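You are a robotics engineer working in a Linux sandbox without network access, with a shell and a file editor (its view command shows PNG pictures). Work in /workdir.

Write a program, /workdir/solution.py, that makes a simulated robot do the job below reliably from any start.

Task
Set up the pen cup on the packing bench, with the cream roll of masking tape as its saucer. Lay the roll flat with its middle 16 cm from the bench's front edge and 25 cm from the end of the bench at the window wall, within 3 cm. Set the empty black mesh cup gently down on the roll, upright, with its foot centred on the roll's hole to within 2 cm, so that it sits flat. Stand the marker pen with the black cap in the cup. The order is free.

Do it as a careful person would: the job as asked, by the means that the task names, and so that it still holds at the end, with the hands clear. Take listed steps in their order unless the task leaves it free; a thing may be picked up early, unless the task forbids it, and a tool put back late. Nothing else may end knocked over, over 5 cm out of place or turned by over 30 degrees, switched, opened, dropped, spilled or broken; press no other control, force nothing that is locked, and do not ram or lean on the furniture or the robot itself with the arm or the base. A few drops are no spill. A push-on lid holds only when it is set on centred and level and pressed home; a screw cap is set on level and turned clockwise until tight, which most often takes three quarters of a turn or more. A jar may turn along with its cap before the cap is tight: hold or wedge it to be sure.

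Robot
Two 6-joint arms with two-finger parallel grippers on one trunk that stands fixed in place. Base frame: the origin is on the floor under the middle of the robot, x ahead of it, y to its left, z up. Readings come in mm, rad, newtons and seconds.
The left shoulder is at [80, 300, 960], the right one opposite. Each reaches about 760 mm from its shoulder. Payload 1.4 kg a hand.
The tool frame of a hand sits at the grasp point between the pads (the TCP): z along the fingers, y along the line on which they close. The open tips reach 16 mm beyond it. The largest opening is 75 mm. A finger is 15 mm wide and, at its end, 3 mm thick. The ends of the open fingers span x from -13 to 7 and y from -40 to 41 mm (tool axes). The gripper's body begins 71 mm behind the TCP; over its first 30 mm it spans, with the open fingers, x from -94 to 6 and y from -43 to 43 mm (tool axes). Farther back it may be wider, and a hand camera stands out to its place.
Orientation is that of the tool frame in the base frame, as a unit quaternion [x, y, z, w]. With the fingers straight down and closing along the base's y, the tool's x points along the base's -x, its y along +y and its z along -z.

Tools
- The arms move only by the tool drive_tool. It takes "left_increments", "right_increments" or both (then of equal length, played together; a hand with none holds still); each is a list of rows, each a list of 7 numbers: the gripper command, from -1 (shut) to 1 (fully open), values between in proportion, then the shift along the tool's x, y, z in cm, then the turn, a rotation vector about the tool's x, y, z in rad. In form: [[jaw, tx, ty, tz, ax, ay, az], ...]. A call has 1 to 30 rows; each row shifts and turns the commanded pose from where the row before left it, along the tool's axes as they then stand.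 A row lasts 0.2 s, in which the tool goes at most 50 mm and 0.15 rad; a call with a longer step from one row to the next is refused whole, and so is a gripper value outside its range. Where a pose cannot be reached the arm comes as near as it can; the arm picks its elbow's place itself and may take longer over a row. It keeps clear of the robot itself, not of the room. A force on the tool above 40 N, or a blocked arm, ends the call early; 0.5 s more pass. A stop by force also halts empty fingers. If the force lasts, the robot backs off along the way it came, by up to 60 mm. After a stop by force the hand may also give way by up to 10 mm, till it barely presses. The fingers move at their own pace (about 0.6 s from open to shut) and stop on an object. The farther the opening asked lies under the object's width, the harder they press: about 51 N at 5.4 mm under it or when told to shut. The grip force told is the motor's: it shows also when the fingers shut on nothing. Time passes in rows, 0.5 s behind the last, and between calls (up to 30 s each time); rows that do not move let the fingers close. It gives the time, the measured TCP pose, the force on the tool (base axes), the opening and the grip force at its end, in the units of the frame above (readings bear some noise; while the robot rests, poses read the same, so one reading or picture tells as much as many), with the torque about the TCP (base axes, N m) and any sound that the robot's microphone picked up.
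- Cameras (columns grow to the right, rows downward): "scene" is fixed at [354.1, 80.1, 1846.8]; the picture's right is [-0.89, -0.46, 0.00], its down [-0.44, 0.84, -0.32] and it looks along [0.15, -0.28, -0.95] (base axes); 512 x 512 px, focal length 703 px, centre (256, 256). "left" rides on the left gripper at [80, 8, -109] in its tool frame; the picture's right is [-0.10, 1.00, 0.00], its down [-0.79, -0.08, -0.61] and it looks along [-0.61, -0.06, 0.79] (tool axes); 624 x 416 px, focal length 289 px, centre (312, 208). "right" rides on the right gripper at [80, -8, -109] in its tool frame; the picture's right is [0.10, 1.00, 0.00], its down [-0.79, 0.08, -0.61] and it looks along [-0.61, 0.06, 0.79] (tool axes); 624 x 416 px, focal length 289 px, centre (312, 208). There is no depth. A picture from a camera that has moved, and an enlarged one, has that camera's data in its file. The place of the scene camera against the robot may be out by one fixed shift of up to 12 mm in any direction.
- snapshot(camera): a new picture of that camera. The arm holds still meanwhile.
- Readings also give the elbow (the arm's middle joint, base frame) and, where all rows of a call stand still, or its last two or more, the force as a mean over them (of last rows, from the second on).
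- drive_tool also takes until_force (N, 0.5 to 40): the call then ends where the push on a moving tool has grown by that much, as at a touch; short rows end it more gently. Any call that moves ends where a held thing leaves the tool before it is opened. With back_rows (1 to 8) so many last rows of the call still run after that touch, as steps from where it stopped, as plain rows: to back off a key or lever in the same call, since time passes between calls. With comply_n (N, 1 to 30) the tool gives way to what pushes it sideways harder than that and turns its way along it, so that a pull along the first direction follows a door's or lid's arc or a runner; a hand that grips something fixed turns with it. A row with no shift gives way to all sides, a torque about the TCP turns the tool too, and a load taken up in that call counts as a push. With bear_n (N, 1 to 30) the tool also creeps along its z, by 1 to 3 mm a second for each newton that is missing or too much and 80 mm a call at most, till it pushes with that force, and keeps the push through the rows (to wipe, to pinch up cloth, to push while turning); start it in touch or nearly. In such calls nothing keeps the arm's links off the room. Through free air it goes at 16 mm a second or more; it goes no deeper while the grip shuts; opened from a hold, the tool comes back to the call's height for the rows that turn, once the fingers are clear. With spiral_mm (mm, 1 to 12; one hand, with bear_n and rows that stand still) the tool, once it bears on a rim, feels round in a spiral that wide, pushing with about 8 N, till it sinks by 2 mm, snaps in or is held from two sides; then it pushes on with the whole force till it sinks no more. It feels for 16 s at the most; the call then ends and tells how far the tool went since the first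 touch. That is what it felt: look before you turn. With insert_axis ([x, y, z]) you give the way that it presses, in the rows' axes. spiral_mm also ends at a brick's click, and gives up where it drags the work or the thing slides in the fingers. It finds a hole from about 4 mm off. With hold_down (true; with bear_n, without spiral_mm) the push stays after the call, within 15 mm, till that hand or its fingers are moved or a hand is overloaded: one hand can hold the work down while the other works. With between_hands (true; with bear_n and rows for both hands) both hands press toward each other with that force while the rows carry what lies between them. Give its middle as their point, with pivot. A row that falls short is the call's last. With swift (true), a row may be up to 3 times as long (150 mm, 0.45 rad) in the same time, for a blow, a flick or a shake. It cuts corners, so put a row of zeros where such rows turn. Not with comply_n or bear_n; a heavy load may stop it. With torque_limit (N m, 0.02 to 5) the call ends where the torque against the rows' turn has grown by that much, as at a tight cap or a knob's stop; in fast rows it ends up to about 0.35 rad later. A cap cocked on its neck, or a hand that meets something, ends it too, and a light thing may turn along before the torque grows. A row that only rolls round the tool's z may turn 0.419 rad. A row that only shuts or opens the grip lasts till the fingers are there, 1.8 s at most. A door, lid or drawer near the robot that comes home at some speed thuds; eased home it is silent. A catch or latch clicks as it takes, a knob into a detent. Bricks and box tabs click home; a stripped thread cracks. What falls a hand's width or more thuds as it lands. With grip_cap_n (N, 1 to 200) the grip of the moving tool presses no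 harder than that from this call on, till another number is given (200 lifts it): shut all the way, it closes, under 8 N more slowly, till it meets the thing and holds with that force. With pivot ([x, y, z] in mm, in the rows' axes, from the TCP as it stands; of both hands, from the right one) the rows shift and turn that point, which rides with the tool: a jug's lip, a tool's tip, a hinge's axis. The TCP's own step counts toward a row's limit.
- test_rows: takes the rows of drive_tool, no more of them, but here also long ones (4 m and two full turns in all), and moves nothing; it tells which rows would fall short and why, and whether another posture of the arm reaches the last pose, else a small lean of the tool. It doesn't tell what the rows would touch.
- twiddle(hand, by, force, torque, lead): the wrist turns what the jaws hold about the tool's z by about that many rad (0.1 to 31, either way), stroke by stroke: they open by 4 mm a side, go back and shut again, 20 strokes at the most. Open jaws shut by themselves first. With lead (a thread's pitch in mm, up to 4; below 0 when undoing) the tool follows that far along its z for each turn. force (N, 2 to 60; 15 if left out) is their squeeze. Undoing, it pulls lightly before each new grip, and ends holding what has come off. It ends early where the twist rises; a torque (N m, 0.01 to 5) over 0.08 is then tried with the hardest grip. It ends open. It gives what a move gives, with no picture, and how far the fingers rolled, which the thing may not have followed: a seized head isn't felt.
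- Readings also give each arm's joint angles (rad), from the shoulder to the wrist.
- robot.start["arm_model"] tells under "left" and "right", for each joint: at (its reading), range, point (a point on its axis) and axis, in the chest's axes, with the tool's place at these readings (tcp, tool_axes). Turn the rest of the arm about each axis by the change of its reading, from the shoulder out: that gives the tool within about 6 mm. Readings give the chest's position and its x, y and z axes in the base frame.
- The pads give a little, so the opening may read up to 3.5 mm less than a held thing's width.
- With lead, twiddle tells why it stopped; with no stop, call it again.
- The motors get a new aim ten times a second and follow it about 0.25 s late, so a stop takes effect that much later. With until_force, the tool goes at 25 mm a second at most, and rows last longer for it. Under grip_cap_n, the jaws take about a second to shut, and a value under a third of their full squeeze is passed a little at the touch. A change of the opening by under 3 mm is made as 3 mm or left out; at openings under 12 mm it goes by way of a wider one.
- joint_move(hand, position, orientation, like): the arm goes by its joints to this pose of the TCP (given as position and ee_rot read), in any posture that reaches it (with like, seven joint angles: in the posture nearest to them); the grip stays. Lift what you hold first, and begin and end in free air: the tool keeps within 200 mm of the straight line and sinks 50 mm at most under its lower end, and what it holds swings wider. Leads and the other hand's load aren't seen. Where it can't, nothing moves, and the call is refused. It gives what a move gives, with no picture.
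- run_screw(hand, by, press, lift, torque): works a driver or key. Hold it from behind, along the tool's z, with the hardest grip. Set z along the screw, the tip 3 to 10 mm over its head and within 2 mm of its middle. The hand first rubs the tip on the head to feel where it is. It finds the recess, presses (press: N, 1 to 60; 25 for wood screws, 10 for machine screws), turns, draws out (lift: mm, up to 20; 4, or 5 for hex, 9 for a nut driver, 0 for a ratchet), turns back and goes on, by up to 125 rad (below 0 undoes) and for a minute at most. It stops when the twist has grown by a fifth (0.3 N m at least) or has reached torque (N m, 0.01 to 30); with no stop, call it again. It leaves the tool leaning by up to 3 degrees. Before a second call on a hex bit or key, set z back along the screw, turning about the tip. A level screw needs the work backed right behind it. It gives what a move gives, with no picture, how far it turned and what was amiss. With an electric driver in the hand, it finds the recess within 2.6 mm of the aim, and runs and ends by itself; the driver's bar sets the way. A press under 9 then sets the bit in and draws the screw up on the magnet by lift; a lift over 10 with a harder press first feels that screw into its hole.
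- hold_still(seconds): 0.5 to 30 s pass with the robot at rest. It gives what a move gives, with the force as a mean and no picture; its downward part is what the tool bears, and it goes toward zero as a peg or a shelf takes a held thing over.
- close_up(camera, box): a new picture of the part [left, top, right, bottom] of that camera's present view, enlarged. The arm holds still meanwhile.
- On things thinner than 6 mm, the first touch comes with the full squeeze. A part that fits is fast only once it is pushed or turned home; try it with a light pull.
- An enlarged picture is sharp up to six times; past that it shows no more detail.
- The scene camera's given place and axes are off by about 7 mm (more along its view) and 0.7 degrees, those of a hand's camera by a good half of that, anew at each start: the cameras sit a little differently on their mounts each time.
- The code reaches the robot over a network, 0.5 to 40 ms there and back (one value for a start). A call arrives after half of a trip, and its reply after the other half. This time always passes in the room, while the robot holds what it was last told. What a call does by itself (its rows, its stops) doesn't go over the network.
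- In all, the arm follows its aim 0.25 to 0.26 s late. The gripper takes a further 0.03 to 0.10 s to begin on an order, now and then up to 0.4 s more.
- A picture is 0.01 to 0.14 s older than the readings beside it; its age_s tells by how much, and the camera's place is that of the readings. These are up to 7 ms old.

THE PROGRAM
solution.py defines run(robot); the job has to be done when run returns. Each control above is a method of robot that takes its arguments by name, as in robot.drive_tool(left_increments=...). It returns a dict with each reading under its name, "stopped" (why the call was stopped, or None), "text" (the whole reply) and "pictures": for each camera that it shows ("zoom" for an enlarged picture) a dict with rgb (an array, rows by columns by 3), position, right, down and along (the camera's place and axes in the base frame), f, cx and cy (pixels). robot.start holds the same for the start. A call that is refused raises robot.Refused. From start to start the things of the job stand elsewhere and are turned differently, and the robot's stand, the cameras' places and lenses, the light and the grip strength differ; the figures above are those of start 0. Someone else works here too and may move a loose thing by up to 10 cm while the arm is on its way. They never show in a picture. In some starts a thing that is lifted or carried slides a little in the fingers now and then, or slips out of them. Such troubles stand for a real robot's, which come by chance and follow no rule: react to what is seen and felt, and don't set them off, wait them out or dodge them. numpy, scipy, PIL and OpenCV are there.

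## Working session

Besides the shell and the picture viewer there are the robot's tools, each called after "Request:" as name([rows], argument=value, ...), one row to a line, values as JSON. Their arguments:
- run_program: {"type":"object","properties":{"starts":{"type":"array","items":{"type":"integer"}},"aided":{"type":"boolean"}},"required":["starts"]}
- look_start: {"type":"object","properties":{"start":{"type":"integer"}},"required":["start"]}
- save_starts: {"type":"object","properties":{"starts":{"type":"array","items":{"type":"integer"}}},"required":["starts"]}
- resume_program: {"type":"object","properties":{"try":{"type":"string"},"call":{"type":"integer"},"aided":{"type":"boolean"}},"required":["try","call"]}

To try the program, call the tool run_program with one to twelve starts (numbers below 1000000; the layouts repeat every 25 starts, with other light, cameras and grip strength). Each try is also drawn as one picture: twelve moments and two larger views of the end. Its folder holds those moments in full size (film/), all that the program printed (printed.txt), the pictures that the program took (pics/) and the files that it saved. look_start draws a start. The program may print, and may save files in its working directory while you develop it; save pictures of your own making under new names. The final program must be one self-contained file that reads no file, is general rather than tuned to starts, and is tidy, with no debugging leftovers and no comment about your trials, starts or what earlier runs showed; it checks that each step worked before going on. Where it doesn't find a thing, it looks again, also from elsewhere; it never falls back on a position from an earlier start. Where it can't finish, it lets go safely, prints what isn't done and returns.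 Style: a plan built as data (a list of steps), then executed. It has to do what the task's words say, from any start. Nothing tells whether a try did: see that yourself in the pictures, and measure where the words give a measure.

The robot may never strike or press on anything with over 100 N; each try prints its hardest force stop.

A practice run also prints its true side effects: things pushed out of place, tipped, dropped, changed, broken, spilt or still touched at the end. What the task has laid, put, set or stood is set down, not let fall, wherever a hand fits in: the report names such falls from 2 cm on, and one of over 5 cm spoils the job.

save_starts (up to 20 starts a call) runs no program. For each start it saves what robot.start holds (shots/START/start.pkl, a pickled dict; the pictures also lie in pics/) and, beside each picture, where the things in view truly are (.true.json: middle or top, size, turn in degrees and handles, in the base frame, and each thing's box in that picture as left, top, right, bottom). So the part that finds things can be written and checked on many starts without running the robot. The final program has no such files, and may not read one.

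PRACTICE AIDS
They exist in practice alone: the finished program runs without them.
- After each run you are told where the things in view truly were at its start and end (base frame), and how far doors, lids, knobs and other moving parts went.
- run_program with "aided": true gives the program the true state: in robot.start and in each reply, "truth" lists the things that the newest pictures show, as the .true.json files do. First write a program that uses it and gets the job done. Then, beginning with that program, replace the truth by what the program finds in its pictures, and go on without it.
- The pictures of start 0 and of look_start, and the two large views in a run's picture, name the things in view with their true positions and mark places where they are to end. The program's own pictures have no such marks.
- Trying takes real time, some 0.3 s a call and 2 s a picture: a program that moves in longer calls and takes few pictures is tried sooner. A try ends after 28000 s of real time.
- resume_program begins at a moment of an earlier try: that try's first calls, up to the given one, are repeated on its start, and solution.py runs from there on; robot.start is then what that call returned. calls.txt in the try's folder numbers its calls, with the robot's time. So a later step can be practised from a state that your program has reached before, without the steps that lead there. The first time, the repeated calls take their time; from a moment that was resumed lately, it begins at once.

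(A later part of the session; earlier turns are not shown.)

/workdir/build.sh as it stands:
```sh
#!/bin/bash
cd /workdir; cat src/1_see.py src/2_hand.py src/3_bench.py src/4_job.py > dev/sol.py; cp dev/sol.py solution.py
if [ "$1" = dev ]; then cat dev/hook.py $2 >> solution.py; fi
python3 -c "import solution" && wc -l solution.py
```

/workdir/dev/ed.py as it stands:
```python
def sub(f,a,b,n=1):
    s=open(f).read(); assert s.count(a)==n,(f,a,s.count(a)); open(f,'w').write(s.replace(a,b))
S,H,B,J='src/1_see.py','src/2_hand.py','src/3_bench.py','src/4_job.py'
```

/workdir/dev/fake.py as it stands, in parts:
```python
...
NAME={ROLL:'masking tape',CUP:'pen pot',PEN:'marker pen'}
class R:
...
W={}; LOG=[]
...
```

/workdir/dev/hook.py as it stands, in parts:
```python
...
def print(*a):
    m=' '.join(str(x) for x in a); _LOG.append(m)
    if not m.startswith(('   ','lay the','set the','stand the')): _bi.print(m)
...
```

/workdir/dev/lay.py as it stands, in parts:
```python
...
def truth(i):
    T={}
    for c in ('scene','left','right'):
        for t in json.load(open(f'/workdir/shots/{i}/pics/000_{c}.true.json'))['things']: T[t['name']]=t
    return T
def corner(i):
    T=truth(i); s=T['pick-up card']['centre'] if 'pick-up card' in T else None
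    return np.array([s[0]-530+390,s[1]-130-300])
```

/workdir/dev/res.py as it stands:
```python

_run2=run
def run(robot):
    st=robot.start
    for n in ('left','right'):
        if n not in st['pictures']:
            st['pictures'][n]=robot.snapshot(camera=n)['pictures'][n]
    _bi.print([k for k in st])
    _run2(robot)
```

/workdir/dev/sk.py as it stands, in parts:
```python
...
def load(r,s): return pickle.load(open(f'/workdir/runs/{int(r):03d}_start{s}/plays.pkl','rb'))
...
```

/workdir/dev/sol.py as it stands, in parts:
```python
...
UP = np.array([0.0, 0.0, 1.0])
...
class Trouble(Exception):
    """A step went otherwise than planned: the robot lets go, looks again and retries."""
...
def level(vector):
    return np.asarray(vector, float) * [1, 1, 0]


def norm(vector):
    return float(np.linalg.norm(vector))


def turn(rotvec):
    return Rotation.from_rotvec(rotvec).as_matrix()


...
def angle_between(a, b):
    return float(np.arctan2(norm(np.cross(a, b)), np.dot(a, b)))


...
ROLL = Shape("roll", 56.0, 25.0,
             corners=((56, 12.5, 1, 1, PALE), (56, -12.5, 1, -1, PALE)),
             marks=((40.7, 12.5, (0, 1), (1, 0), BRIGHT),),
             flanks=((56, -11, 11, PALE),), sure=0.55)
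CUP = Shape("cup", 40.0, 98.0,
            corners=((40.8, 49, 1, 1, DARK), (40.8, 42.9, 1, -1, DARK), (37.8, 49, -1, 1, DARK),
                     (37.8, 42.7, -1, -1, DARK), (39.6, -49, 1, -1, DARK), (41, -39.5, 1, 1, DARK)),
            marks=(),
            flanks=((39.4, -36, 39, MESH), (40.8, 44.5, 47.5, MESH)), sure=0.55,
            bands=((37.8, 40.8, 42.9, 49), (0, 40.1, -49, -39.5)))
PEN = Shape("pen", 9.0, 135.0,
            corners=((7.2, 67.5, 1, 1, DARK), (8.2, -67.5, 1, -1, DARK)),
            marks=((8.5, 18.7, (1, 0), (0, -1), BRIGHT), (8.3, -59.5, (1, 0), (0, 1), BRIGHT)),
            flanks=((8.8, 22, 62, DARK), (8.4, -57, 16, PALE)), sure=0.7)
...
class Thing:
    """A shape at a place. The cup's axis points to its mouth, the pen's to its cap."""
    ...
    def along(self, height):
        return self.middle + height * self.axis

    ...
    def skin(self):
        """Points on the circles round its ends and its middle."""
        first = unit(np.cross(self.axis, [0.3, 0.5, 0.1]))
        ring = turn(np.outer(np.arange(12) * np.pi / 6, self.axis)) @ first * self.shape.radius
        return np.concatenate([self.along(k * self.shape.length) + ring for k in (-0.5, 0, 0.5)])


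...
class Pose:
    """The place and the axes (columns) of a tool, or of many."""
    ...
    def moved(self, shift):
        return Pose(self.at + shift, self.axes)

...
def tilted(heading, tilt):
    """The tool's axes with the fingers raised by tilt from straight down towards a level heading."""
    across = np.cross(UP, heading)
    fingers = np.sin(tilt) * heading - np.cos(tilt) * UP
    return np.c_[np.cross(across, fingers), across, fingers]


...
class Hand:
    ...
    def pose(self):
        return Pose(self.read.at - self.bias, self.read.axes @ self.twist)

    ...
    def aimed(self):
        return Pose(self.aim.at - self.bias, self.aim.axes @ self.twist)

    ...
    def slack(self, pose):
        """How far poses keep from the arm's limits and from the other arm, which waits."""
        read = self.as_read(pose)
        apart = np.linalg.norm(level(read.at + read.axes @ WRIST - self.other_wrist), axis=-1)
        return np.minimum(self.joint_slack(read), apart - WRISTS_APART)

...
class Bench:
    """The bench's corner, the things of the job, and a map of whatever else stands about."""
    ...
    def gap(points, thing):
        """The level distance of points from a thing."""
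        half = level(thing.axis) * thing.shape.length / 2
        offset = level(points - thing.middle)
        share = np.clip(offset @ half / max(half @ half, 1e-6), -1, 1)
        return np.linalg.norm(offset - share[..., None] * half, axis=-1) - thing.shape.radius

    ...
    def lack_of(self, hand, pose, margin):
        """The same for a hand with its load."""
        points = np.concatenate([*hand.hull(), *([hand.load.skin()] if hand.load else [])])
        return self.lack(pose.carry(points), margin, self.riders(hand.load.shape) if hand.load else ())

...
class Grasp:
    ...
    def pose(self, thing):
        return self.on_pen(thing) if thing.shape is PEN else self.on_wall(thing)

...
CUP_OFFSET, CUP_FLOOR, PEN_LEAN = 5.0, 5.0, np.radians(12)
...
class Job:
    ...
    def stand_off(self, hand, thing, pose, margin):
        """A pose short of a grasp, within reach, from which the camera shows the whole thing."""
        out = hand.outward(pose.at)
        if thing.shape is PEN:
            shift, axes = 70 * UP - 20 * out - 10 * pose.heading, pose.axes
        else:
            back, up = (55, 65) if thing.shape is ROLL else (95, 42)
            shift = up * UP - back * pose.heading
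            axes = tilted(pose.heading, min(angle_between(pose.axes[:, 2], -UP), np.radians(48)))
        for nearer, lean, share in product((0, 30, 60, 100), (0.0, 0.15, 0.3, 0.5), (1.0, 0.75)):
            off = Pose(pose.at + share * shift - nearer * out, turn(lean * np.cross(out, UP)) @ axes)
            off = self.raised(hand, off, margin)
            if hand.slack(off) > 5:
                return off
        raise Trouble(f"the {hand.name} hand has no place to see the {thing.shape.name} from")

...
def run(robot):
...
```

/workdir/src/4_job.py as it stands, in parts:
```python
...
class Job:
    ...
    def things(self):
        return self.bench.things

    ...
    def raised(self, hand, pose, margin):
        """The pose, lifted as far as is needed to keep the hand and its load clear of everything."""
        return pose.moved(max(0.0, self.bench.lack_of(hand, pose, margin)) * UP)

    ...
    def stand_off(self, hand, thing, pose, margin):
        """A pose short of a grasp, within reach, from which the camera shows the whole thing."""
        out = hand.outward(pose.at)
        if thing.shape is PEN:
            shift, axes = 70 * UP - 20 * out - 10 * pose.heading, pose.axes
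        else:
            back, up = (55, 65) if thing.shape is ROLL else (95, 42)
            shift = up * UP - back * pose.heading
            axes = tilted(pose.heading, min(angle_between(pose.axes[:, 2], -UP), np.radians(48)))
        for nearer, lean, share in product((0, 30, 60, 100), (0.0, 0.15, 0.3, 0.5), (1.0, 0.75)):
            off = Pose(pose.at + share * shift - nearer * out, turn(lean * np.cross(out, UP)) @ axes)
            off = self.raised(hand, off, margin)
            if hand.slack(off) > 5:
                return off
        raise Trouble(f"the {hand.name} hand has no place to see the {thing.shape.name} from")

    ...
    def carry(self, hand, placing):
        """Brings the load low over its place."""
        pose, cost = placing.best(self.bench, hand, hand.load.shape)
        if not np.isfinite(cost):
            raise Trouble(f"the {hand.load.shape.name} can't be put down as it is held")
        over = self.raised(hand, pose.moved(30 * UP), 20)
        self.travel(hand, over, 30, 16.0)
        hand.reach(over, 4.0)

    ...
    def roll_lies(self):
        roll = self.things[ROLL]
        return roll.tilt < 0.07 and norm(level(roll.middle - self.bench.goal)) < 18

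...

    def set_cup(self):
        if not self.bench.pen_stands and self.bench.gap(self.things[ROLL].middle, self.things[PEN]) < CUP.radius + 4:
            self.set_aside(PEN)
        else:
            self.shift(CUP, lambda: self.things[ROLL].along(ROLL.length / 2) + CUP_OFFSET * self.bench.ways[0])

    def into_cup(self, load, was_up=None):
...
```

View /workdir/view/a.png

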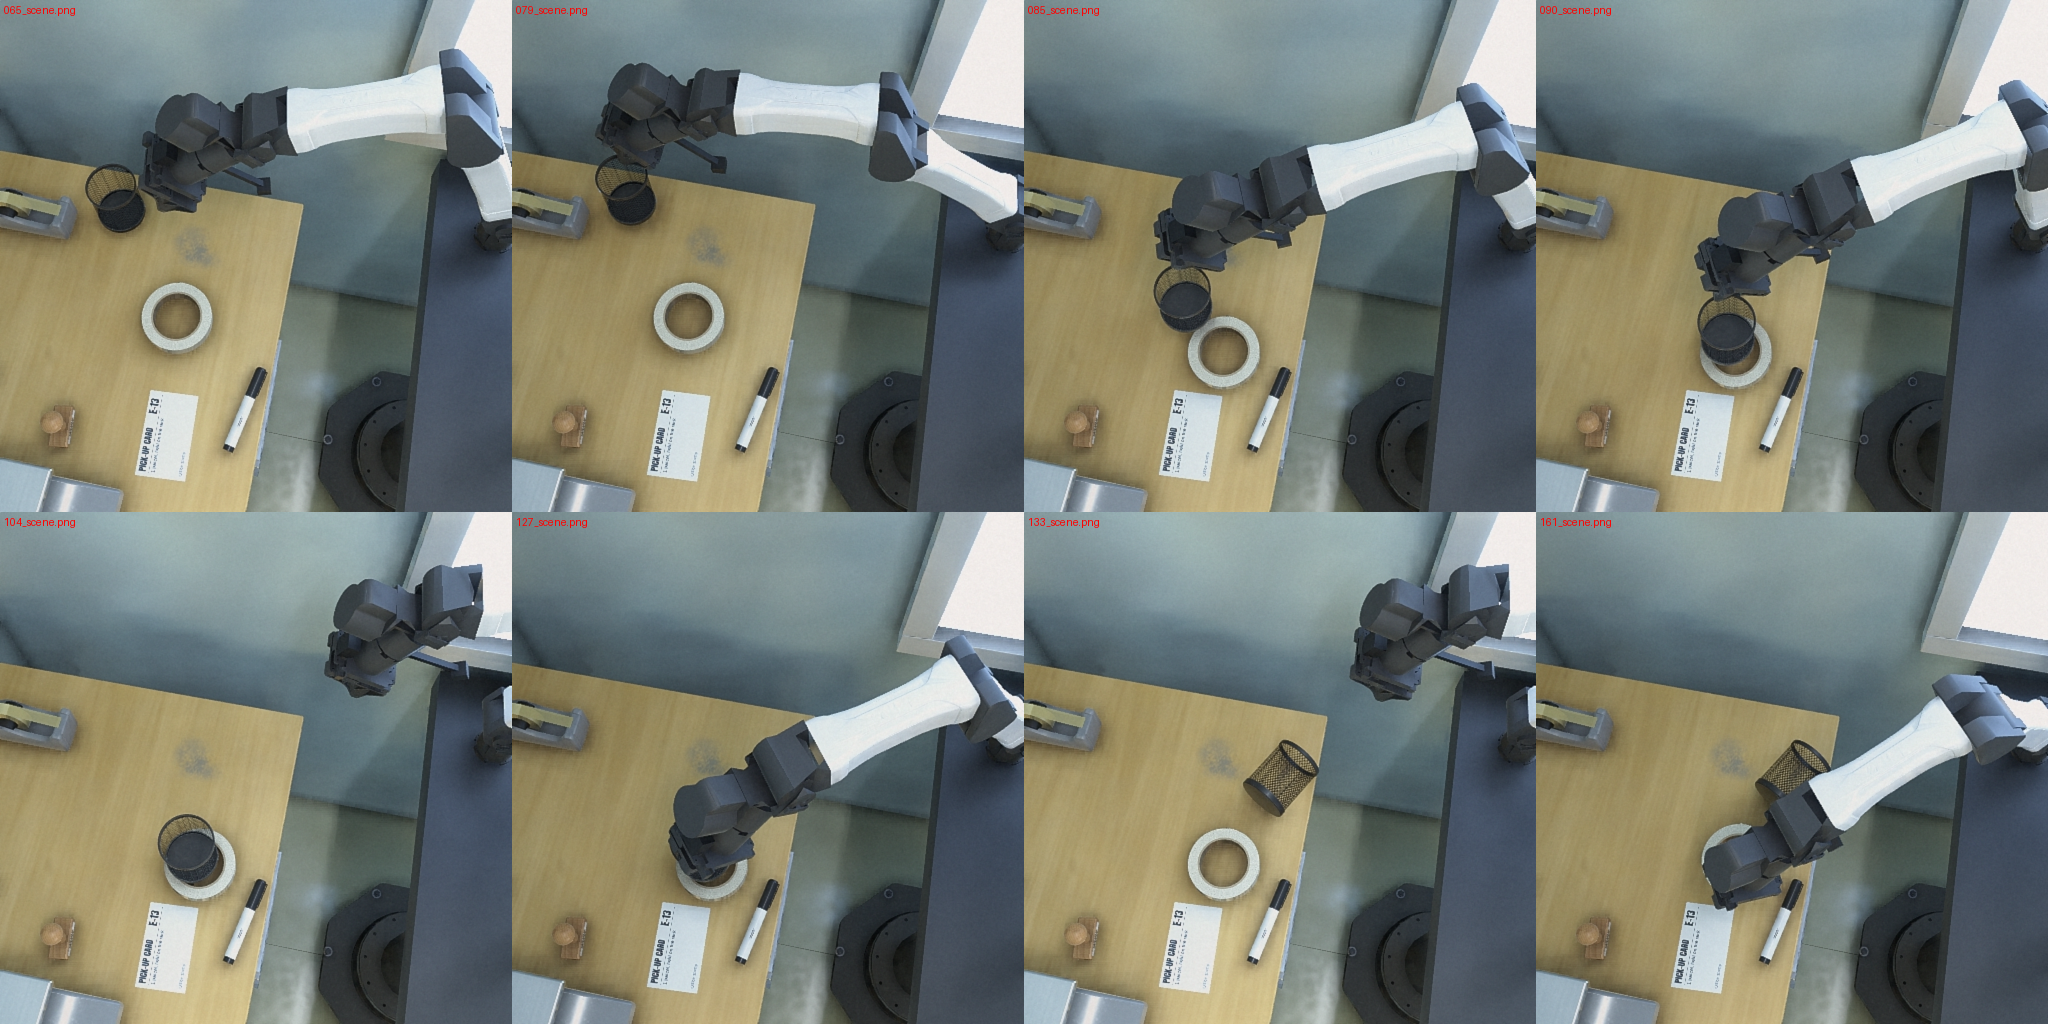

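```bash
cd /workdir && cp -r src src_022
cat > dev/flie.py <<'EOF'
"""flie.py N: offline planner with the cup lying on its side, roll at its place"""
import sys; sys.path.insert(0,'/workdir/dev')
from fake import *
import fake,collections
def lie(seed):
    i=seed%25; rng=np.random.default_rng(seed); W.clear(); LOG.clear(); T=lay.truth(i); c=np.array(lay.corner(i),float)[:2]
    th={}
    for sh,n in NAME.items():
        y=np.radians(T[n]['yaw']); th[sh]=Thing(sh,np.array(T[n]['centre']),np.array([np.cos(y),np.sin(y),0]) if sh is PEN else UP)
    W['orig']=dict(th)
    g=np.r_[c+[160,250],862.5]; th[ROLL]=Thing(ROLL,g,UP)
    for _ in range(1000):
        p=level(g+rng.uniform(0,1)*(th[CUP].middle-g))+np.r_[rng.normal(size=2)*60,890]; y=rng.uniform(0,2*np.pi)
        t=Thing(CUP,p,np.array([np.cos(y),np.sin(y),0])); sk=t.skin()
        if (p[:2]-c).min()>30 and all(Bench.gap(sk,o).min()>0 for k,o in th.items() if k is not CUP) and norm(p[:2]-c-[300,450])>100 and norm(p[:2]-c-[460,120])>120 and (sk[:,1]-c[1]).max()<470: break
    th[CUP]=t
    r=R(i); W.update(th=th,corner=c,rng=rng,ch={})
    W['start']={n:Pose(np.array(r.start[n+'_position']),Rotation.from_quat(r.start[n+'_ee_rot']).as_matrix()) for n in ('left','right')}
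    o=io.StringIO()
    with contextlib.redirect_stdout(o):
        try: run(r)
        except Exception:
            import traceback; print(traceback.format_exc())
    L=o.getvalue().strip().split('\n'); w=level(p-[60,-300,0])
    return seed,p[:2]-c,norm(w),(np.degrees(y-np.arctan2(w[1],w[0]))+180)%360-180,L,W['ch'].get('cup')
if __name__=='__main__':
    ss=range(int(sys.argv[1])) if len(sys.argv)==2 else [int(x) for x in sys.argv[2:]]
    with Pool(2) as p: res=p.map(lie,ss,1)
    for seed,loc,d,yaw,L,ch in sorted(res,key=lambda r:r[3]):
        tr=[l for l in L if not l.startswith(('lay the','set the','stand the','not done','all done'))]
        print('BAD' if L[-1]!='all done' else 'ok ',seed,loc.round(),'D%.0f yaw%.0f'%(d,yaw),ch,len(L),[(l[-24:],tr.count(l)) for l in dict.fromkeys(tr)][:2])
    print('ok',sum(r[4][-1]=='all done' for r in res),len(res))
EOF
time python3 dev/flie.py 40 | cut -c1-150
```

```text
BAD 34 [ 85. 404.] D580 yaw-170 ('l', 58, 240, 1) 16 [('lace to see the cup from', 3), ('lace to see the cup from', 4)]
ok  30 [242. 188.] D602 yaw-165 ('r', 38, 120, -1) 3 []
ok  18 [329.  74.] D659 yaw-154 ('r', 38, 300, 1) 3 []
BAD 38 [257. 319.] D646 yaw-143 ('l', 72, 310, 1) 16 [('lace to see the cup from', 6), ('lace to see the cup from', 1)]
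BAD 22 [143.  93.] D482 yaw-136 ('r', 58, 280, 1) 16 [('lace to see the cup from', 7)]
BAD 0 [275. 202.] D638 yaw-116 ('r', 46, 270, -1) 16 [('r way for the right hand', 1), ('lace to see the cup from', 6)]
BAD 37 [238.  50.] D570 yaw-112 ('r', 80, 340, 1) 16 [('lace to see the cup from', 7)]
BAD 14 [311. 118.] D645 yaw-108 ('r', 74, 300, 1) 16 [('lace to see the cup from', 7)]
BAD 9 [316. 152.] D664 yaw-93 ('r', 72, 10, 1) 16 [('lace to see the cup from', 7)]
ok  36 [294. 248.] D625 yaw-68 ('r', 80, 40, 1) 3 []
BAD 25 [291. 218.] D658 yaw-49 None 16 [('take the cup where it is', 7)]
BAD 1 [289. 184.] D584 yaw-32 None 16 [('take the cup where it is', 7)]
BAD 13 [194. 356.] D607 yaw-29 None 16 [('take the cup where it is', 7)]
ok  24 [122. 356.] D576 yaw-23 ('l', 78, 290, -1) 3 []
BAD 11 [265. 319.] D632 yaw-20 None 16 [('take the cup where it is', 7)]
BAD 20 [164. 131.] D511 yaw-20 None 16 [('take the cup where it is', 7)]
BAD 28 [300. 236.] D673 yaw-9 None 16 [('take the cup where it is', 7)]
BAD 32 [269. 294.] D667 yaw-2 None 16 [('take the cup where it is', 7)]
BAD 19 [281. 268.] D667 yaw-2 None 16 [('take the cup where it is', 7)]
BAD 4 [365. 311.] D672 yaw2 None 16 [('take the cup where it is', 7)]
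BAD 2 [288. 106.] D627 yaw10 None 16 [('take the cup where it is', 7)]
BAD 15 [307.  41.] D639 yaw12 None 16 [('take the cup where it is', 7)]
ok  23 [291. 227.] D568 yaw17 ('l', 72, 320, -1) 5 [('lace to see the cup from', 1)]
BAD 21 [197.  96.] D438 yaw28 ('l', 66, 330, -1) 16 [('lace to see the cup from', 7)]
ok  3 [162. 129.] D508 yaw43 ('r', 80, 340, -1) 9 [('lace to see the cup from', 3)]
ok  29 [251. 213.] D526 yaw43 ('l', 38, 330, -1) 3 []
BAD 35 [276. 150.] D624 yaw45 ('l', 80, 330, -1) 16 [('lace to see the cup from', 7)]
ok  10 [219.  56.] D552 yaw48 ('r', 76, 330, -1) 3 []
BAD 12 [287. 166.] D639 yaw53 ('l', 70, 340, -1) 16 [('lace to see the cup from', 7)]
ok  26 [260. 109.] D543 yaw55 ('r', 70, 340, -1) 3 []
ok  7 [278. 237.] D652 yaw60 ('l', 46, 350, -1) 7 [('lace to see the cup from', 2)]
ok  5 [266. 266.] D652 yaw60 ('l', 68, 350, -1) 13 [('lace to see the cup from', 5)]
BAD 39 [237. 156.] D577 yaw100 ('r', 76, 70, -1) 16 [('lace to see the cup from', 7)]
BAD 27 [276. 163.] D627 yaw101 ('r', 58, 40, -1) 16 [('lace to see the cup from', 7)]
ok  16 [300. 291.] D628 yaw103 ('r', 32, 30, -1) 13 [('lace to see the cup from', 5)]
BAD 8 [271. 129.] D615 yaw122 ('r', 58, 90, -1) 16 [('lace to see the cup from', 7)]
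BAD 17 [293.  96.] D581 yaw123 ('r', 64, 110, 1) 16 [('lace to see the cup from', 7)]
ok  6 [336.  76.] D670 yaw128 ('r', 38, 30, -1) 3 []
ok  31 [292. 251.] D671 yaw148 ('r', 38, 80, -1) 3 []
ok  33 [303. 201.] D664 yaw178 ('r', 50, 100, -1) 3 []
ok 15 40
real	0m49.007s
user	1m34.400s
sys	0m0.594s
```

```bash
cd /workdir && cat src/1_see.py
```

```text
"""Lays the tape roll at its place on the bench, sets the mesh cup on it and stands the marker in the cup.

Things are found by fitting their outlines to the pictures. All places are kept as the scene camera sees
them; each hand learns from its own camera how its readings differ from that. Lengths are in mm.
"""
import copy
from dataclasses import dataclass
from itertools import product
from typing import Callable

import cv2
import numpy as np
from scipy.spatial.transform import Rotation, Slerp

FROM_FRONT, FROM_END = 160.0, 250.0
BENCH_TOP, SLAB = 850.0, 28.0
UP = np.array([0.0, 0.0, 1.0])
DARK, BRIGHT, PALE, MESH = range(4)
RANDOM = np.random.default_rng(0)


class Trouble(Exception):
    """A step went otherwise than planned: the robot lets go, looks again and retries."""


def unit(vector):
    vector = np.asarray(vector, float)
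    return vector / np.maximum(np.linalg.norm(vector, axis=-1, keepdims=True), 1e-9)


def level(vector):
    return np.asarray(vector, float) * [1, 1, 0]


def norm(vector):
    return float(np.linalg.norm(vector))


def turn(rotvec):
    return Rotation.from_rotvec(rotvec).as_matrix()


def rotvec_of(matrix):
    return Rotation.from_matrix(matrix).as_rotvec()


def angle_between(a, b):
    return float(np.arctan2(norm(np.cross(a, b)), np.dot(a, b)))


def swing_onto(a, b):
    """The least turn that takes direction a to direction b."""
    return turn(unit(np.cross(a, b)) * angle_between(a, b))


# ---------------------------------------------------------------- the things and how they are seen

@dataclass(frozen=True)
class Shape:
    """A solid of revolution; heights count along its axis from its middle, and each edge names the cue that
    is high on its inner side."""
    name: str
    radius: float
    length: float
    corners: tuple  # radius, height, outer (1) or inner (-1) wall, upper (1) or lower (-1) face, cue
    marks: tuple    # radius, height, the face's normal, the way to the inner side (both radial, axial), cue
    flanks: tuple   # radius, from height, to height, cue
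    sure: float     # share of the outline that has to match
    bands: tuple = ()  # inner and outer radius, from and to height, of black parts against which no edge shows


ROLL = Shape("roll", 56.0, 25.0,
             corners=((56, 12.5, 1, 1, PALE), (56, -12.5, 1, -1, PALE)),
             marks=((40.7, 12.5, (0, 1), (1, 0), BRIGHT),),
             flanks=((56, -11, 11, PALE),), sure=0.55)
CUP = Shape("cup", 40.0, 98.0,
            corners=((40.8, 49, 1, 1, DARK), (40.8, 42.9, 1, -1, DARK), (37.8, 49, -1, 1, DARK),
                     (37.8, 42.7, -1, -1, DARK), (39.6, -49, 1, -1, DARK), (41, -39.5, 1, 1, DARK)),
            marks=(),
            flanks=((39.4, -36, 39, MESH), (40.8, 44.5, 47.5, MESH)), sure=0.55,
            bands=((37.8, 40.8, 42.9, 49), (0, 40.1, -49, -39.5)))
PEN = Shape("pen", 9.0, 135.0,
            corners=((7.2, 67.5, 1, 1, DARK), (8.2, -67.5, 1, -1, DARK)),
            marks=((8.5, 18.7, (1, 0), (0, -1), BRIGHT), (8.3, -59.5, (1, 0), (0, 1), BRIGHT)),
            flanks=((8.8, 22, 62, DARK), (8.4, -57, 16, PALE)), sure=0.7)


@dataclass
class Thing:
    """A shape at a place. The cup's axis points to its mouth, the pen's to its cap."""
    shape: Shape
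    middle: np.ndarray
    axis: np.ndarray
    quality: float = 0.0
    share: float = 0.0

    def along(self, height):
        return self.middle + height * self.axis

    @property
    def foot(self):
        return self.along(-np.sign(self.axis[2]) * self.shape.length / 2)

    @property
    def tilt(self):
        return angle_between(self.axis, UP)

    @property
    def top(self):
        return self.middle[2] + half_height(self.shape, self.axis)

    @property
    def bottom(self):
        return self.middle[2] - half_height(self.shape, self.axis)

    @property
    def sure(self):
        return self.quality >= self.shape.sure

    @property
    def askew(self):
        return angle_between(self.axis, self.levelled().axis)

    def levelled(self):
        """The thing standing plumb or lying level, whichever is nearer."""
        stands = self.shape is not PEN and abs(self.axis[2]) > 0.7
        return Thing(self.shape, self.middle, np.sign(self.axis[2]) * UP if stands else unit(level(self.axis)))

    def apart(self, other, distance):
        return norm(level(self.middle - other.middle)) > distance or angle_between(self.axis, other.axis) > 0.17

    def skin(self):
        """Points on the circles round its ends and its middle."""
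        first = unit(np.cross(self.axis, [0.3, 0.5, 0.1]))
        ring = turn(np.outer(np.arange(12) * np.pi / 6, self.axis)) @ first * self.shape.radius
        return np.concatenate([self.along(k * self.shape.length) + ring for k in (-0.5, 0, 0.5)])


def half_height(shape, axis):
    upright = np.minimum(np.abs(axis[..., 2]), 1)
    return upright * shape.length / 2 + np.sqrt(1 - upright ** 2) * shape.radius


def eye_frames(middle, axis, eye):
    """For things at these places, the rows (towards the eye, sideways, axis)."""
    out = eye - middle
    first = unit(out - np.sum(out * axis, -1, keepdims=True) * axis)
    return np.stack([first, np.cross(axis, first), axis], -2)


def outline(thing, eye):
    """The edge points that show, in the thing's eye frame, with their tangents, inward directions and cues."""
    shape = thing.shape
    far, _, high = eye_frames(thing.middle, thing.axis, eye) @ (eye - thing.middle)
    parts = []

    def circle(radius, height, inward, cue, shows):
        angle = np.linspace(-np.pi, np.pi, int(np.clip(1.2 * radius, 16, 64)), endpoint=False) + 0.04
        out = np.c_[np.cos(angle), np.sin(angle), 0 * angle]
        out = out[shows(far * out[:, 0] - radius, high - height)]
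        parts.append((radius * out + height * UP, np.cross(UP, out), inward[0] * out + inward[1] * UP,
                      np.full(len(out), cue)))

    for radius, height, wall, face, cue in shape.corners:
        circle(radius, height, (-wall, -face), cue, lambda a, b: (wall * a > 0) != (face * b > 0))
    for radius, height, normal, inward, cue in shape.marks:
        circle(radius, height, inward, cue, lambda a, b: normal[0] * a + normal[1] * b > 0.15 * np.hypot(a, b))
    for radius, low, top, cue in shape.flanks:
        if far > 1.5 * radius:
            heights = np.linspace(low, top, max(3, int((top - low) / 5)))[:, None]
            ones = np.ones_like(heights)
            for sign in (1, -1):
                out = np.array([radius / far, sign * np.sqrt(1 - (radius / far) ** 2), 0.0])
                parts.append((radius * out + heights * UP, ones * UP, -ones * out, np.full(len(heights), cue)))
    points, tangents, inward, cues = (np.concatenate(column) for column in zip(*parts))
    keep = np.ones(len(points), bool)
    rays = points - 0.6 * inward - [far, 0, high]
    nearest = -far * rays[:, 0] / np.sum(rays[:, :2] ** 2, 1)
    for inner, outer, low, top in shape.bands:
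        ends = np.sort(np.outer(1 / (rays[:, 2] + 1e-9), [low - high, top - high]))
        shares = np.c_[ends, np.clip(nearest, *ends.T)]
        radii = np.hypot(far + shares * rays[:, :1], shares * rays[:, 1:2])
        keep &= (radii.min(1) > outer) | (radii.max(1) < inner)
    return points[keep], tangents[keep], inward[keep], cues[keep]


def disc(radius):
    return cv2.getStructuringElement(cv2.MORPH_ELLIPSE, (2 * round(radius) + 1,) * 2)


def robust_step(rows, offset, weight, prior, drift, scale):
    """A least-squares step that pays little heed to stray edges; prior and drift tie it to the first guess."""
    step = np.zeros(rows.shape[1])
    for width in (3 * scale, 2 * scale, scale, scale):
        w = weight / (1 + ((offset - rows @ step) / width) ** 2) ** 2
        step = np.linalg.solve(rows.T @ (rows * w[:, None]) + prior, rows.T @ (w * offset) - prior @ drift)
    return step


class View:
    """A picture with its camera, and maps of its colours relative to the bench's wood."""

    def __init__(self, picture, wood=None):
        self.eye = np.array(picture["position"], float)
        self.axes = np.array([picture["right"], picture["down"], picture["along"]], float).T
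        self.f = picture["f"]
        self.centre = np.array([picture["cx"], picture["cy"]]) - 0.5
        rgb = cv2.GaussianBlur(picture["rgb"].astype(np.float32), (0, 0), 0.6) + 8
        self.height, self.width = rgb.shape[:2]
        grey = rgb.mean(2)
        warm = np.log(rgb[..., 0] / rgb[..., 2])
        lit = grey > 0.7 * np.median(grey)
        woody = lit & (warm > max(0.2, np.percentile(warm[lit], 92) - 0.15))
        if wood is None or woody.mean() > 0.08:
            woody = woody if woody.any() else lit
            wood = np.median(warm[woody]), np.median(grey[woody])
        self.wood = wood
        self.warm = warm - wood[0]
        self.light = np.log(grey / wood[1])
        shade = np.sqrt(grey / wood[1])
        pale = np.clip(-self.warm / 0.4, -0.2, 1.3) * np.clip((self.light + 0.9) / 0.4, 0, 1)
        black = 0.6 * np.clip(-self.warm / 0.7, 0, 1) - shade / 0.4
        zoom = self.f / max(self.eye[2] - BENCH_TOP, 150)
        solid = cv2.morphologyEx(black, cv2.MORPH_OPEN, disc(0.6 * zoom))
        filled = cv2.morphologyEx(black, cv2.MORPH_CLOSE, disc(2.0 * zoom))
        self.cues = np.stack([solid, shade / 0.25, pale, filled]).astype(np.float32)
        self.hidden = np.zeros((self.height, self.width), np.uint8)

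    def copy(self):
        twin = copy.copy(self)
        twin.hidden = self.hidden.copy()
        return twin

    def project(self, points):
        local = (np.asarray(points, float) - self.eye) @ self.axes
        return local[..., :2] / np.maximum(local[..., 2:], 1.0) * self.f + self.centre

    def on_plane(self, pixels, height):
        rays = np.c_[(pixels - self.centre) / self.f, np.ones(len(pixels))] @ self.axes.T
        return self.eye + rays * ((height - self.eye[2]) / np.minimum(rays[:, 2:], -1e-3))

    def scale(self, point):
        """Pixels to the mm at this point."""
        return self.f / norm(point - self.eye)

    def index(self, pixels):
        x, y = np.moveaxis(np.round(pixels).astype(int), -1, 0)
        return np.clip(y, 0, self.height - 1), np.clip(x, 0, self.width - 1)

    def hide(self, points, margin=3):
        """Leaves what lies behind the convex hull of these points out of all fits."""
        hull = cv2.convexHull(np.clip(self.project(points), -4000, 4000).round().astype(np.int32))
        cv2.fillConvexPoly(self.hidden, hull, 1)
        cv2.polylines(self.hidden, [hull], True, 1, 2 * int(margin) + 1)

    def shows(self, pixels):
        y, x = self.index(pixels)
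        return (x > 2) & (x < self.width - 3) & (y > 2) & (y < self.height - 3) & (self.hidden[y, x] == 0)

    def edge_frame(self, points, tangents, inward):
        """The pixels of edge points, and the edges' outward normals in the picture."""
        pixels = self.project(points)
        normals = unit(self.project(points + 0.1 * tangents) - pixels)[..., ::-1] * [1, -1]
        wrong = np.sum(normals * (self.project(points + 0.1 * inward) - pixels), -1, keepdims=True) > 0
        return pixels, np.where(wrong, -normals, normals)

    def nearest_edges(self, pixels, normals, cues, reach):
        """The offset along each normal to the likeliest step down of its cue, and that step's size."""
        offsets = np.arange(-reach - 2, reach + 2.01, 0.5)
        profile = np.zeros((len(pixels), len(offsets)), np.float32)
        for aside in (-1.0, 0.0, 1.0):
            base = pixels + aside * normals[:, ::-1] * [1, -1]
            grid = (base[:, None] + offsets[None, :, None] * normals[:, None]).astype(np.float32)
            for cue in np.unique(cues):
                profile[cues == cue] += cv2.remap(self.cues[cue], grid[cues == cue], None, cv2.INTER_LINEAR,
                                                  borderMode=cv2.BORDER_REPLICATE) / 3
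        step = (profile[:, :-6] + profile[:, 1:-5] - profile[:, 5:-1] - profile[:, 6:]) / 2
        before, here, after = step[:, :-2], step[:, 1:-1], step[:, 2:]
        offsets = offsets[4:-4]
        merit = np.where((here >= before) & (here > after), np.minimum(here, 1), 0) * np.exp(-(offsets / reach) ** 2)
        best = np.arange(len(pixels)), merit.argmax(1)
        bend = np.minimum(before[best] + after[best] - 2 * here[best], -1e-6)
        fine = np.clip(0.25 * (before[best] - after[best]) / bend, -0.25, 0.25)
        return offsets[best[1]] + fine, np.where(merit[best] > 0, here[best], 0)

    def pull(self, points, tangents, inward, cues, reach):
        """Which edge points show; for these their offsets to the picture's edges, the weights of the offsets,
        and how a shift of each point moves it across its edge. None if too few show."""
        pixels, normals = self.edge_frame(points, tangents, inward)
        seen = self.shows(pixels)
        if seen.sum() < 12:
            return None
        pixels, normals = pixels[seen], normals[seen]
        offset, size = self.nearest_edges(pixels, normals, cues[seen], reach)
        depth = (points[seen] - self.eye) @ self.axes[:, 2]
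        slope = np.c_[self.f * normals, -np.sum(normals * (pixels - self.centre), 1)] / depth[:, None] @ self.axes.T
        return seen, offset, np.clip((size - 0.1) / 0.15, 0, 1), slope

    def contrast(self, points, tangents, inward, cues, maps, gap):
        """For each set of edge points, how well the blurred cue maps fall across its edges."""
        pixels, normals = self.edge_frame(points, tangents, inward)
        inner, outer = (maps[(cues, *self.index(pixels + way * gap * normals))] for way in (-1, 1))
        return np.where(self.shows(pixels), np.clip(inner - outer, -0.3, 0.6), 0.1).mean(-1)

    def refine(self, guess, shift=10.0, swing=0.1):
        """Fits a thing's outline from a near guess; shift and swing (rad) say how far it is likely to be off.
        Shadow and glare blur smooth flanks, so their width is left a little free."""
        thing = Thing(guess.shape, np.array(guess.middle, float), guess.axis)
        scale = self.scale(thing.middle)
        prior = np.diag(2.0 / np.r_[np.broadcast_to(shift, 3), np.broadcast_to(swing, 3), scale, scale] ** 2)
        drift = np.zeros(8)
        widest = int(np.clip(4 * scale, 4, 10))
        for reach in (widest, widest, 4, 3, 3, 3):
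            points, tangents, inward, cues = outline(thing, self.eye)
            frame = eye_frames(thing.middle, thing.axis, self.eye)
            pulled = self.pull(thing.middle + points @ frame, tangents @ frame, inward @ frame, cues, reach)
            if pulled is None:
                return Thing(guess.shape, guess.middle, guess.axis)
            seen, offset, weight, slope = pulled
            flanks = tangents[seen, 2:] * (cues[seen, None] == [DARK, PALE])
            rows = np.c_[slope, np.cross(points[seen] @ frame, slope), flanks]
            step = robust_step(rows, offset, weight, prior, drift, max(1.0, reach / 3))
            thing.middle, thing.axis = thing.middle + step[:3], turn(step[3:6]) @ thing.axis
            drift[:6] += step[:6]
        thing.share = seen.mean()
        matched = np.abs(offset - rows @ step) < np.clip(0.8 * scale, 1.25, 2.2)
        thing.quality = float(np.mean(weight * matched)) * min(1.0, thing.share / 0.4)
        return thing

    def search(self, shape, middles, axes, shift=10.0, swing=0.1):
        """The best fit that starts from any of these many places."""
        if shape is PEN:
            pixels = self.project(middles - 5 * axes)
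            white = self.shows(pixels) & (self.cues[PALE][self.index(pixels)] > 0.4)
            if white.any():
                middles, axes = middles[white], axes[white]
        sample = Thing(shape, middles.mean(0), axes[0])
        model = outline(sample, self.eye)
        gap = max(1.5, 3.2 * self.scale(sample.middle))
        maps = np.stack([cv2.GaussianBlur(cue, (0, 0), gap / 2) for cue in self.cues])
        for size, keep in ((14, 6000), (48, 600), (len(model[0]), 600)):
            points, tangents, inward, cues = (column[np.linspace(0, len(column) - 1, size).astype(int)]
                                              for column in model)
            scores = []
            for k in range(0, len(middles), 4000):
                frames = eye_frames(middles[k:k + 4000], axes[k:k + 4000], self.eye)
                scores.append(self.contrast(middles[k:k + 4000, None] + points @ frames, tangents @ frames,
                                            inward @ frames, cues, maps, gap))
            order = np.argsort(-np.concatenate(scores))[:keep]
            middles, axes = middles[order], axes[order]
        fits = []
        while len(middles) and len(fits) < 10:
            fits.append(self.refine(Thing(shape, middles[0], axes[0]), shift, swing))
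            apart = np.linalg.norm(middles - middles[0], axis=1) + 40 * np.linalg.norm(axes - axes[0], axis=1) > 7
            middles, axes = middles[apart], axes[apart]
        best = max(fits, key=lambda fit: fit.quality * fit.share ** 0.3)
        return max(best, self.refine(best, shift, swing), key=lambda fit: fit.quality)

    def search_near(self, guess, spread, swing=0.04, count=20000):
        """The best fit about a guess that may be off by this spread along, and this swing about, each base axis."""
        middles = guess.middle + RANDOM.normal(size=(count, 3)) * spread
        axes = unit(guess.axis + np.cross(RANDOM.normal(size=(count, 3)) * swing, guess.axis))
        return self.search(guess.shape, middles, axes, swing=2 * np.array(swing))


def strewn(shape, centre, reach, tilts, count, lift=(0.0, 0.0)):
    """Random places on the bench within reach of a centre, with the axis tilted within a range (degrees)."""
    tilt, yaw = np.radians(RANDOM.uniform(*tilts, count)), RANDOM.uniform(0, 2 * np.pi, count)
    axes = np.c_[np.sin(tilt) * np.cos(yaw), np.sin(tilt) * np.sin(yaw), np.cos(tilt)]
    heights = BENCH_TOP + half_height(shape, axes) + RANDOM.uniform(*lift, count)
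    return np.c_[centre[:2] + RANDOM.uniform(-reach, reach, (count, 2)), heights], axes
```

```bash
cd /workdir && python3 - <<'EOF'
import sys; sys.path.insert(0,'dev')
from ed import *
sub(J,'''            shift = up * UP - back * pose.heading
            axes = tilted(pose.heading, min(angle_between(pose.axes[:, 2], -UP), np.radians(48)))
''','''            across, tilt = pose.axes[:, 1], angle_between(pose.axes[:, 2], -thing.axis)
            shift = up * thing.axis - back * np.cross(across, thing.axis)
            axes = turn(max(0.0, tilt - np.radians(48)) * across) @ pose.axes
''')
EOF
cat >> dev/hook.py <<'EOF'
_tv=Job.travel
def _travel(s,h,end,margin,*a):
    try: _tv(s,h,end,margin,*a)
    except Trouble as e:
        if 'clear way' in str(e): print(f"   NOWAY from {h.aimed.at} sl {h.slack(h.aimed):.1f} to {end.at} z {end.axes[:,2].round(2).tolist()} sl {h.slack(end):.1f} lack {s.bench.lack_of(h,end,3):.0f} load {h.load and h.load.shape.name} tag {_S.get('tag')}")
        raise
Job.travel=_travel
EOF
./build.sh dev dev/res.py; python3 dev/flie.py 40 | cut -c1-150 | grep -v "^ok .* 3 \[\]"
```

```text
1603 solution.py
ok  22 [143.  93.] D482 yaw-136 ('r', 58, 300, 1) 7 [('r way for the right hand', 2)]
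ok  0 [275. 202.] D638 yaw-116 ('r', 44, 340, 1) 13 [('r way for the right hand', 5)]
BAD 37 [238.  50.] D570 yaw-112 ('r', 80, 340, 1) 16 [('lace to see the cup from', 7)]
BAD 14 [311. 118.] D645 yaw-108 ('r', 74, 300, 1) 16 [('lace to see the cup from', 7)]
BAD 9 [316. 152.] D664 yaw-93 ('r', 72, 10, 1) 16 [('lace to see the cup from', 7)]
BAD 36 [294. 248.] D625 yaw-68 ('r', 74, 30, 1) 16 [('lace to see the cup from', 7)]
BAD 25 [291. 218.] D658 yaw-49 None 16 [('take the cup where it is', 7)]
BAD 1 [289. 184.] D584 yaw-32 None 16 [('take the cup where it is', 7)]
BAD 13 [194. 356.] D607 yaw-29 None 16 [('take the cup where it is', 7)]
BAD 24 [122. 356.] D576 yaw-23 ('l', 78, 290, -1) 16 [('lace to see the cup from', 7)]
BAD 11 [265. 319.] D632 yaw-20 None 16 [('take the cup where it is', 7)]
BAD 20 [164. 131.] D511 yaw-20 None 16 [('take the cup where it is', 7)]
BAD 28 [300. 236.] D673 yaw-9 None 16 [('take the cup where it is', 7)]
BAD 32 [269. 294.] D667 yaw-2 None 16 [('take the cup where it is', 7)]
BAD 19 [281. 268.] D667 yaw-2 None 16 [('take the cup where it is', 7)]
BAD 4 [365. 311.] D672 yaw2 None 16 [('take the cup where it is', 7)]
BAD 2 [288. 106.] D627 yaw10 None 16 [('take the cup where it is', 7)]
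BAD 15 [307.  41.] D639 yaw12 None 16 [('take the cup where it is', 7)]
BAD 10 [219.  56.] D552 yaw48 ('r', 76, 330, -1) 16 [('lace to see the cup from', 7)]
ok  26 [260. 109.] D543 yaw55 ('l', 76, 340, -1) 9 [('lace to see the cup from', 3)]
ok 23 40
```

Request:
resume_program(try="023_start137", call=115, aided=true)

```text
start 137: the program ran to its end; ended at 470 s after 312 calls; force stops 0; side effects: pen pot tipped; picture: runs/024_start137/film.png
truly, at the start (base frame, mm): masking tape middle [445.0, -238.0, 862.0], turned -15.0 degrees; pen pot middle [700.0, -222.0, 899.0], turned 178.0 degrees; marker pen middle [419.0, 70.0, 859.0], turned -102.0 degrees; pick-up card middle [530.0, 130.0, 850.0], turned -86.0 degrees; rubber stamp middle [690.0, 150.0, 889.0], turned -82.0 degrees; calculator middle [539.0, 65.0, 600.0], turned -60.0 degrees; top drawer middle [611.0, 30.0, 641.0], slid to 0.0 (shut 0.0, open 328.0); parcel scale middle [805.0, 400.0, 1060.0], turned -90.0 degrees
truly, at the end (base frame, mm): masking tape middle [519.0, 8.0, 862.0], turned 13.0 degrees; pen pot middle [446.0, -153.0, 890.0], turned 151.0 degrees; marker pen middle [419.0, 70.0, 859.0], turned -102.0 degrees; parcel scale tare button middle [606.0, 340.0, 914.0], slid to -0.0 (shut 0.0, open 2.0); pick-up card middle [530.0, 130.0, 850.0], turned -86.0 degrees
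truly, parts that move: top drawer slides from 0 (shut) to 328 (open) mm: 0 at the start, 0 to 0 on the way, 0 at the end; second drawer slides from 0 (shut) to 328 (open) mm: 0 at the start, 0 to 0 on the way, 0 at the end; parcel scale tare button slides from 0 (shut) to 2 (open) mm: -0 at the start, -0 to -0 on the way, -0 at the end; ink pad lid turns from 0 (shut) to 170 (open) degrees: 170 at the start, 170 to 170 on the way, 170 at the end
['stopped', 'text', 't', 'left_position', 'left_ee_rot', 'left_wrist_force', 'left_moment', 'left_opening', 'left_finger_force', 'left_joint angles', 'left_elbow', 'right_position', 'right_ee_rot', 'right_wrist_force', 'right_moment', 'right_opening', 'right_finger_force', 'right_joint angles', 'right_elbow', "right joints allow a turn about the tool's z of", 'chest position', 'chest axes', 'truth', 'pictures', 'arm_model']
there is no clear way for the right hand
there is no clear way for the right hand
there is no clear way for the right hand
there is no clear way for the right hand
there is no clear way for the right hand
there is no clear way for the right hand
there is no clear way for the right hand
not done: lay the roll at its place
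not done: set the cup on the roll
not done: stand the pen in the cup
cpu 65.0 calls 310 pics 97
```

```bash
cd /workdir && grep -v '^      ' runs/024_start137/log.txt | cut -c1-210 | head -19; grep NOWAY runs/024_start137/log.txt
```

```text
   [12 t123] survey: corner [ 390.1 -308.1] -0.4 dz -11.2 cup [ 54.  145.6] z890 t90 roll [115.7 296.2] z862 t0 pen [ 28.6 367.7] z859 t90 stands False TRUE roll[508, -2, 862]t0 cup[446, -153, 890]t90 pen[419, 
lay the roll at its place
   [12 t123] choose: right tilt 34 turn 30 side 1
   [16 t134] recheck: saw roll pen cup
   [16 t134] match: right roll d[-2.2 22.   7.2] 4.4deg bias [-2.7 16.7  5.7] twist [ 3.   2.6 -2. ] mounts 1
   [16 t134] choose: right tilt 32 turn 30 side 1
   [19 t137] match: right roll d[-0.9  1.4  1.7] 0.2deg bias [-3.7 18.   7.5] twist [ 3.1  2.6 -2.1] mounts 2
   [23 t142] sink: miss [-0.1 -0.6 -1.2] [-0.   0.2 -0.1] lag [-3.4 -3.3  3.6] F 0.7
   [24 t142] match: right roll d[ 0.2  0.4 -0.4] 0.0deg bias [-3.4 18.5  7.1] twist [ 3.1  2.6 -2.1] mounts 3
   [27 t144] sink: miss [-0.5 -1.  -1.7] [ 0.1 -0.1 -0.1] lag [-3.3 -3.9  4.6] F 1.9
   [28 t145] set_jaw: 0 -> 17.9
   [31 t149] check_load: [  0.7 -46.    7. ] [-0.531, 0.022, -0.847] tilt 1.5 err [-0.1  0.3  1.6] open 17.9 TRUE roll[503, -5, 883]t1 cup[446, -153, 890]t90 pen[419, 70, 859]t0
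   [32 t149] recheck: saw pen cup
   NOWAY from [484.2  28.6 912. ] sl 64.3 to [552.3 -13.3 969.8] z [0.53, -0.02, -0.85] sl -6.6 lack -97 load roll tag None
there is no clear way for the right hand
   [44 t162] sink: miss [0.5 0.4 5. ] [ 0.2 -0.4 -0.1] lag [-4.5 -2.9  0.4] F 2.8
   release masking tape fell [-1.  0. -3.]
   [54 t171] survey: corner [ 390.1 -308.1] -0.4 dz -11.2 cup [ 54.  145.6] z890 t90 roll [116.2 297.5] z862 t0 pen [ 28.6 367.7] z859 t90 stands False TRUE roll[508, 0, 862]t0 cup[446, -153, 890]t90 pen[419, 7
lay the roll at its place
   NOWAY from [484.2  28.6 912. ] sl 64.3 to [552.3 -13.3 969.8] z [0.53, -0.02, -0.85] sl -6.6 lack -97 load roll tag None
   NOWAY from [483.   28.5 912.2] sl 62.4 to [548.6 -13.3 973.1] z [0.53, -0.01, -0.85] sl -5.0 lack -97 load roll tag None
   NOWAY from [481.   27.8 910.9] sl 70.0 to [550.  -13.2 970. ] z [0.54, -0.01, -0.84] sl -2.1 lack -97 load roll tag None
   NOWAY from [488.5  32.  914.6] sl 59.6 to [549.8 -12.9 972.4] z [0.53, -0.01, -0.85] sl -6.4 lack -97 load roll tag None
   NOWAY from [487.1  29.8 911.1] sl 61.6 to [549.6 -13.3 971.3] z [0.53, -0.01, -0.85] sl -5.1 lack -97 load roll tag None
   NOWAY from [488.3  30.7 912. ] sl 60.8 to [548.4 -13.1 971.4] z [0.52, -0.0, -0.85] sl -5.2 lack -97 load roll tag None
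   NOWAY from [487.6  31.4 913.2] sl 59.1 to [548.4 -13.  971.8] z [0.53, -0.01, -0.85] sl -5.3 lack -97 load roll tag None
```

```bash
cd /workdir && cp src_022/4_job.py src/4_job.py && python3 - <<'EOF'
import sys; sys.path.insert(0,'dev')
from ed import *
sub(J,'''            shift, axes = 70 * UP - 20 * out - 10 * pose.heading, pose.axes
''','''            shift, axes = 70 * UP - 20 * out - 10 * pose.heading, pose.axes
        elif thing.tilt > 1:
            shift, axes = pose.axes @ [15, 0, -90], pose.axes
''')
sub(J,'''        over = self.raised(hand, pose.moved(30 * UP), 20)
''','''        for margin in (20, 12, 6, 3):
            over = self.raised(hand, pose.moved(30 * UP), margin)
            if hand.slack(over) > 4:
                break
''')
sub(J,'''    def set_cup(self):
''','''    def cup_spot(self):
        if not self.roll_lies():
            raise Trouble("the roll is no longer at its place")
        return self.things[ROLL].along(ROLL.length / 2) + CUP_OFFSET * self.bench.ways[0]

    def set_cup(self):
''')
sub(J,'''            self.shift(CUP, lambda: self.things[ROLL].along(ROLL.length / 2) + CUP_OFFSET * self.bench.ways[0])
''','''            self.shift(CUP, self.cup_spot)
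''')
EOF
./build.sh dev dev/res.py; python3 dev/flie.py 40 | cut -c1-150 | grep -v "^ok .* 3 \[\]" | grep -v None
```

```text
1612 solution.py
ok  22 [143.  93.] D482 yaw-136 ('r', 58, 300, 1) 7 [('r way for the right hand', 2)]
ok  0 [275. 202.] D638 yaw-116 ('r', 44, 340, 1) 13 [('lace to see the cup from', 5)]
BAD 37 [238.  50.] D570 yaw-112 ('r', 80, 340, 1) 16 [('r way for the right hand', 7)]
ok  14 [311. 118.] D645 yaw-108 ('r', 74, 340, 1) 13 [('lace to see the cup from', 3), ('r way for the right hand', 2)]
BAD 9 [316. 152.] D664 yaw-93 ('r', 72, 10, 1) 16 [('lace to see the cup from', 5), ('r way for the right hand', 2)]
ok 27 40
```

Request:
resume_program(try="023_start137", call=115, aided=true)

```text
start 137: the program ran to its end; ended at 362 s after 213 calls; force stops 0; side effects: none; picture: runs/025_start137/film.png
truly, at the start (base frame, mm): masking tape middle [445.0, -238.0, 862.0], turned -15.0 degrees; pen pot middle [700.0, -222.0, 899.0], turned 178.0 degrees; marker pen middle [419.0, 70.0, 859.0], turned -102.0 degrees; pick-up card middle [530.0, 130.0, 850.0], turned -86.0 degrees; rubber stamp middle [690.0, 150.0, 889.0], turned -82.0 degrees; calculator middle [539.0, 65.0, 600.0], turned -60.0 degrees; top drawer middle [611.0, 30.0, 641.0], slid to 0.0 (shut 0.0, open 328.0); parcel scale middle [805.0, 400.0, 1060.0], turned -90.0 degrees
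truly, at the end (base frame, mm): masking tape middle [549.0, -49.0, 862.0], turned -27.0 degrees; pen pot middle [557.0, -49.0, 924.0], turned -83.0 degrees; marker pen middle [578.0, -46.0, 946.0], turned -166.0 degrees; pick-up card middle [530.0, 130.0, 850.0], turned -86.0 degrees
truly, parts that move: top drawer slides from 0 (shut) to 328 (open) mm: 0 at the start, 0 to 0 on the way, 0 at the end; parcel scale tare button slides from 0 (shut) to 2 (open) mm: -0 at the start, -0 to -0 on the way, -0 at the end; second drawer slides from 0 (shut) to 328 (open) mm: 0 at the start, 0 to 0 on the way, 0 at the end; ink pad lid turns from 0 (shut) to 170 (open) degrees: 170 at the start, 170 to 170 on the way, 170 at the end
['stopped', 'text', 't', 'left_position', 'left_ee_rot', 'left_wrist_force', 'left_moment', 'left_opening', 'left_finger_force', 'left_joint angles', 'left_elbow', 'right_position', 'right_ee_rot', 'right_wrist_force', 'right_moment', 'right_opening', 'right_finger_force', 'right_joint angles', 'right_elbow', "right joints allow a turn about the tool's z of", 'chest position', 'chest axes', 'truth', 'pictures', 'arm_model']
the right hand has no place to see the cup from
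there is no clear way for the right hand
all done
cpu 46.2 calls 211 pics 80
```

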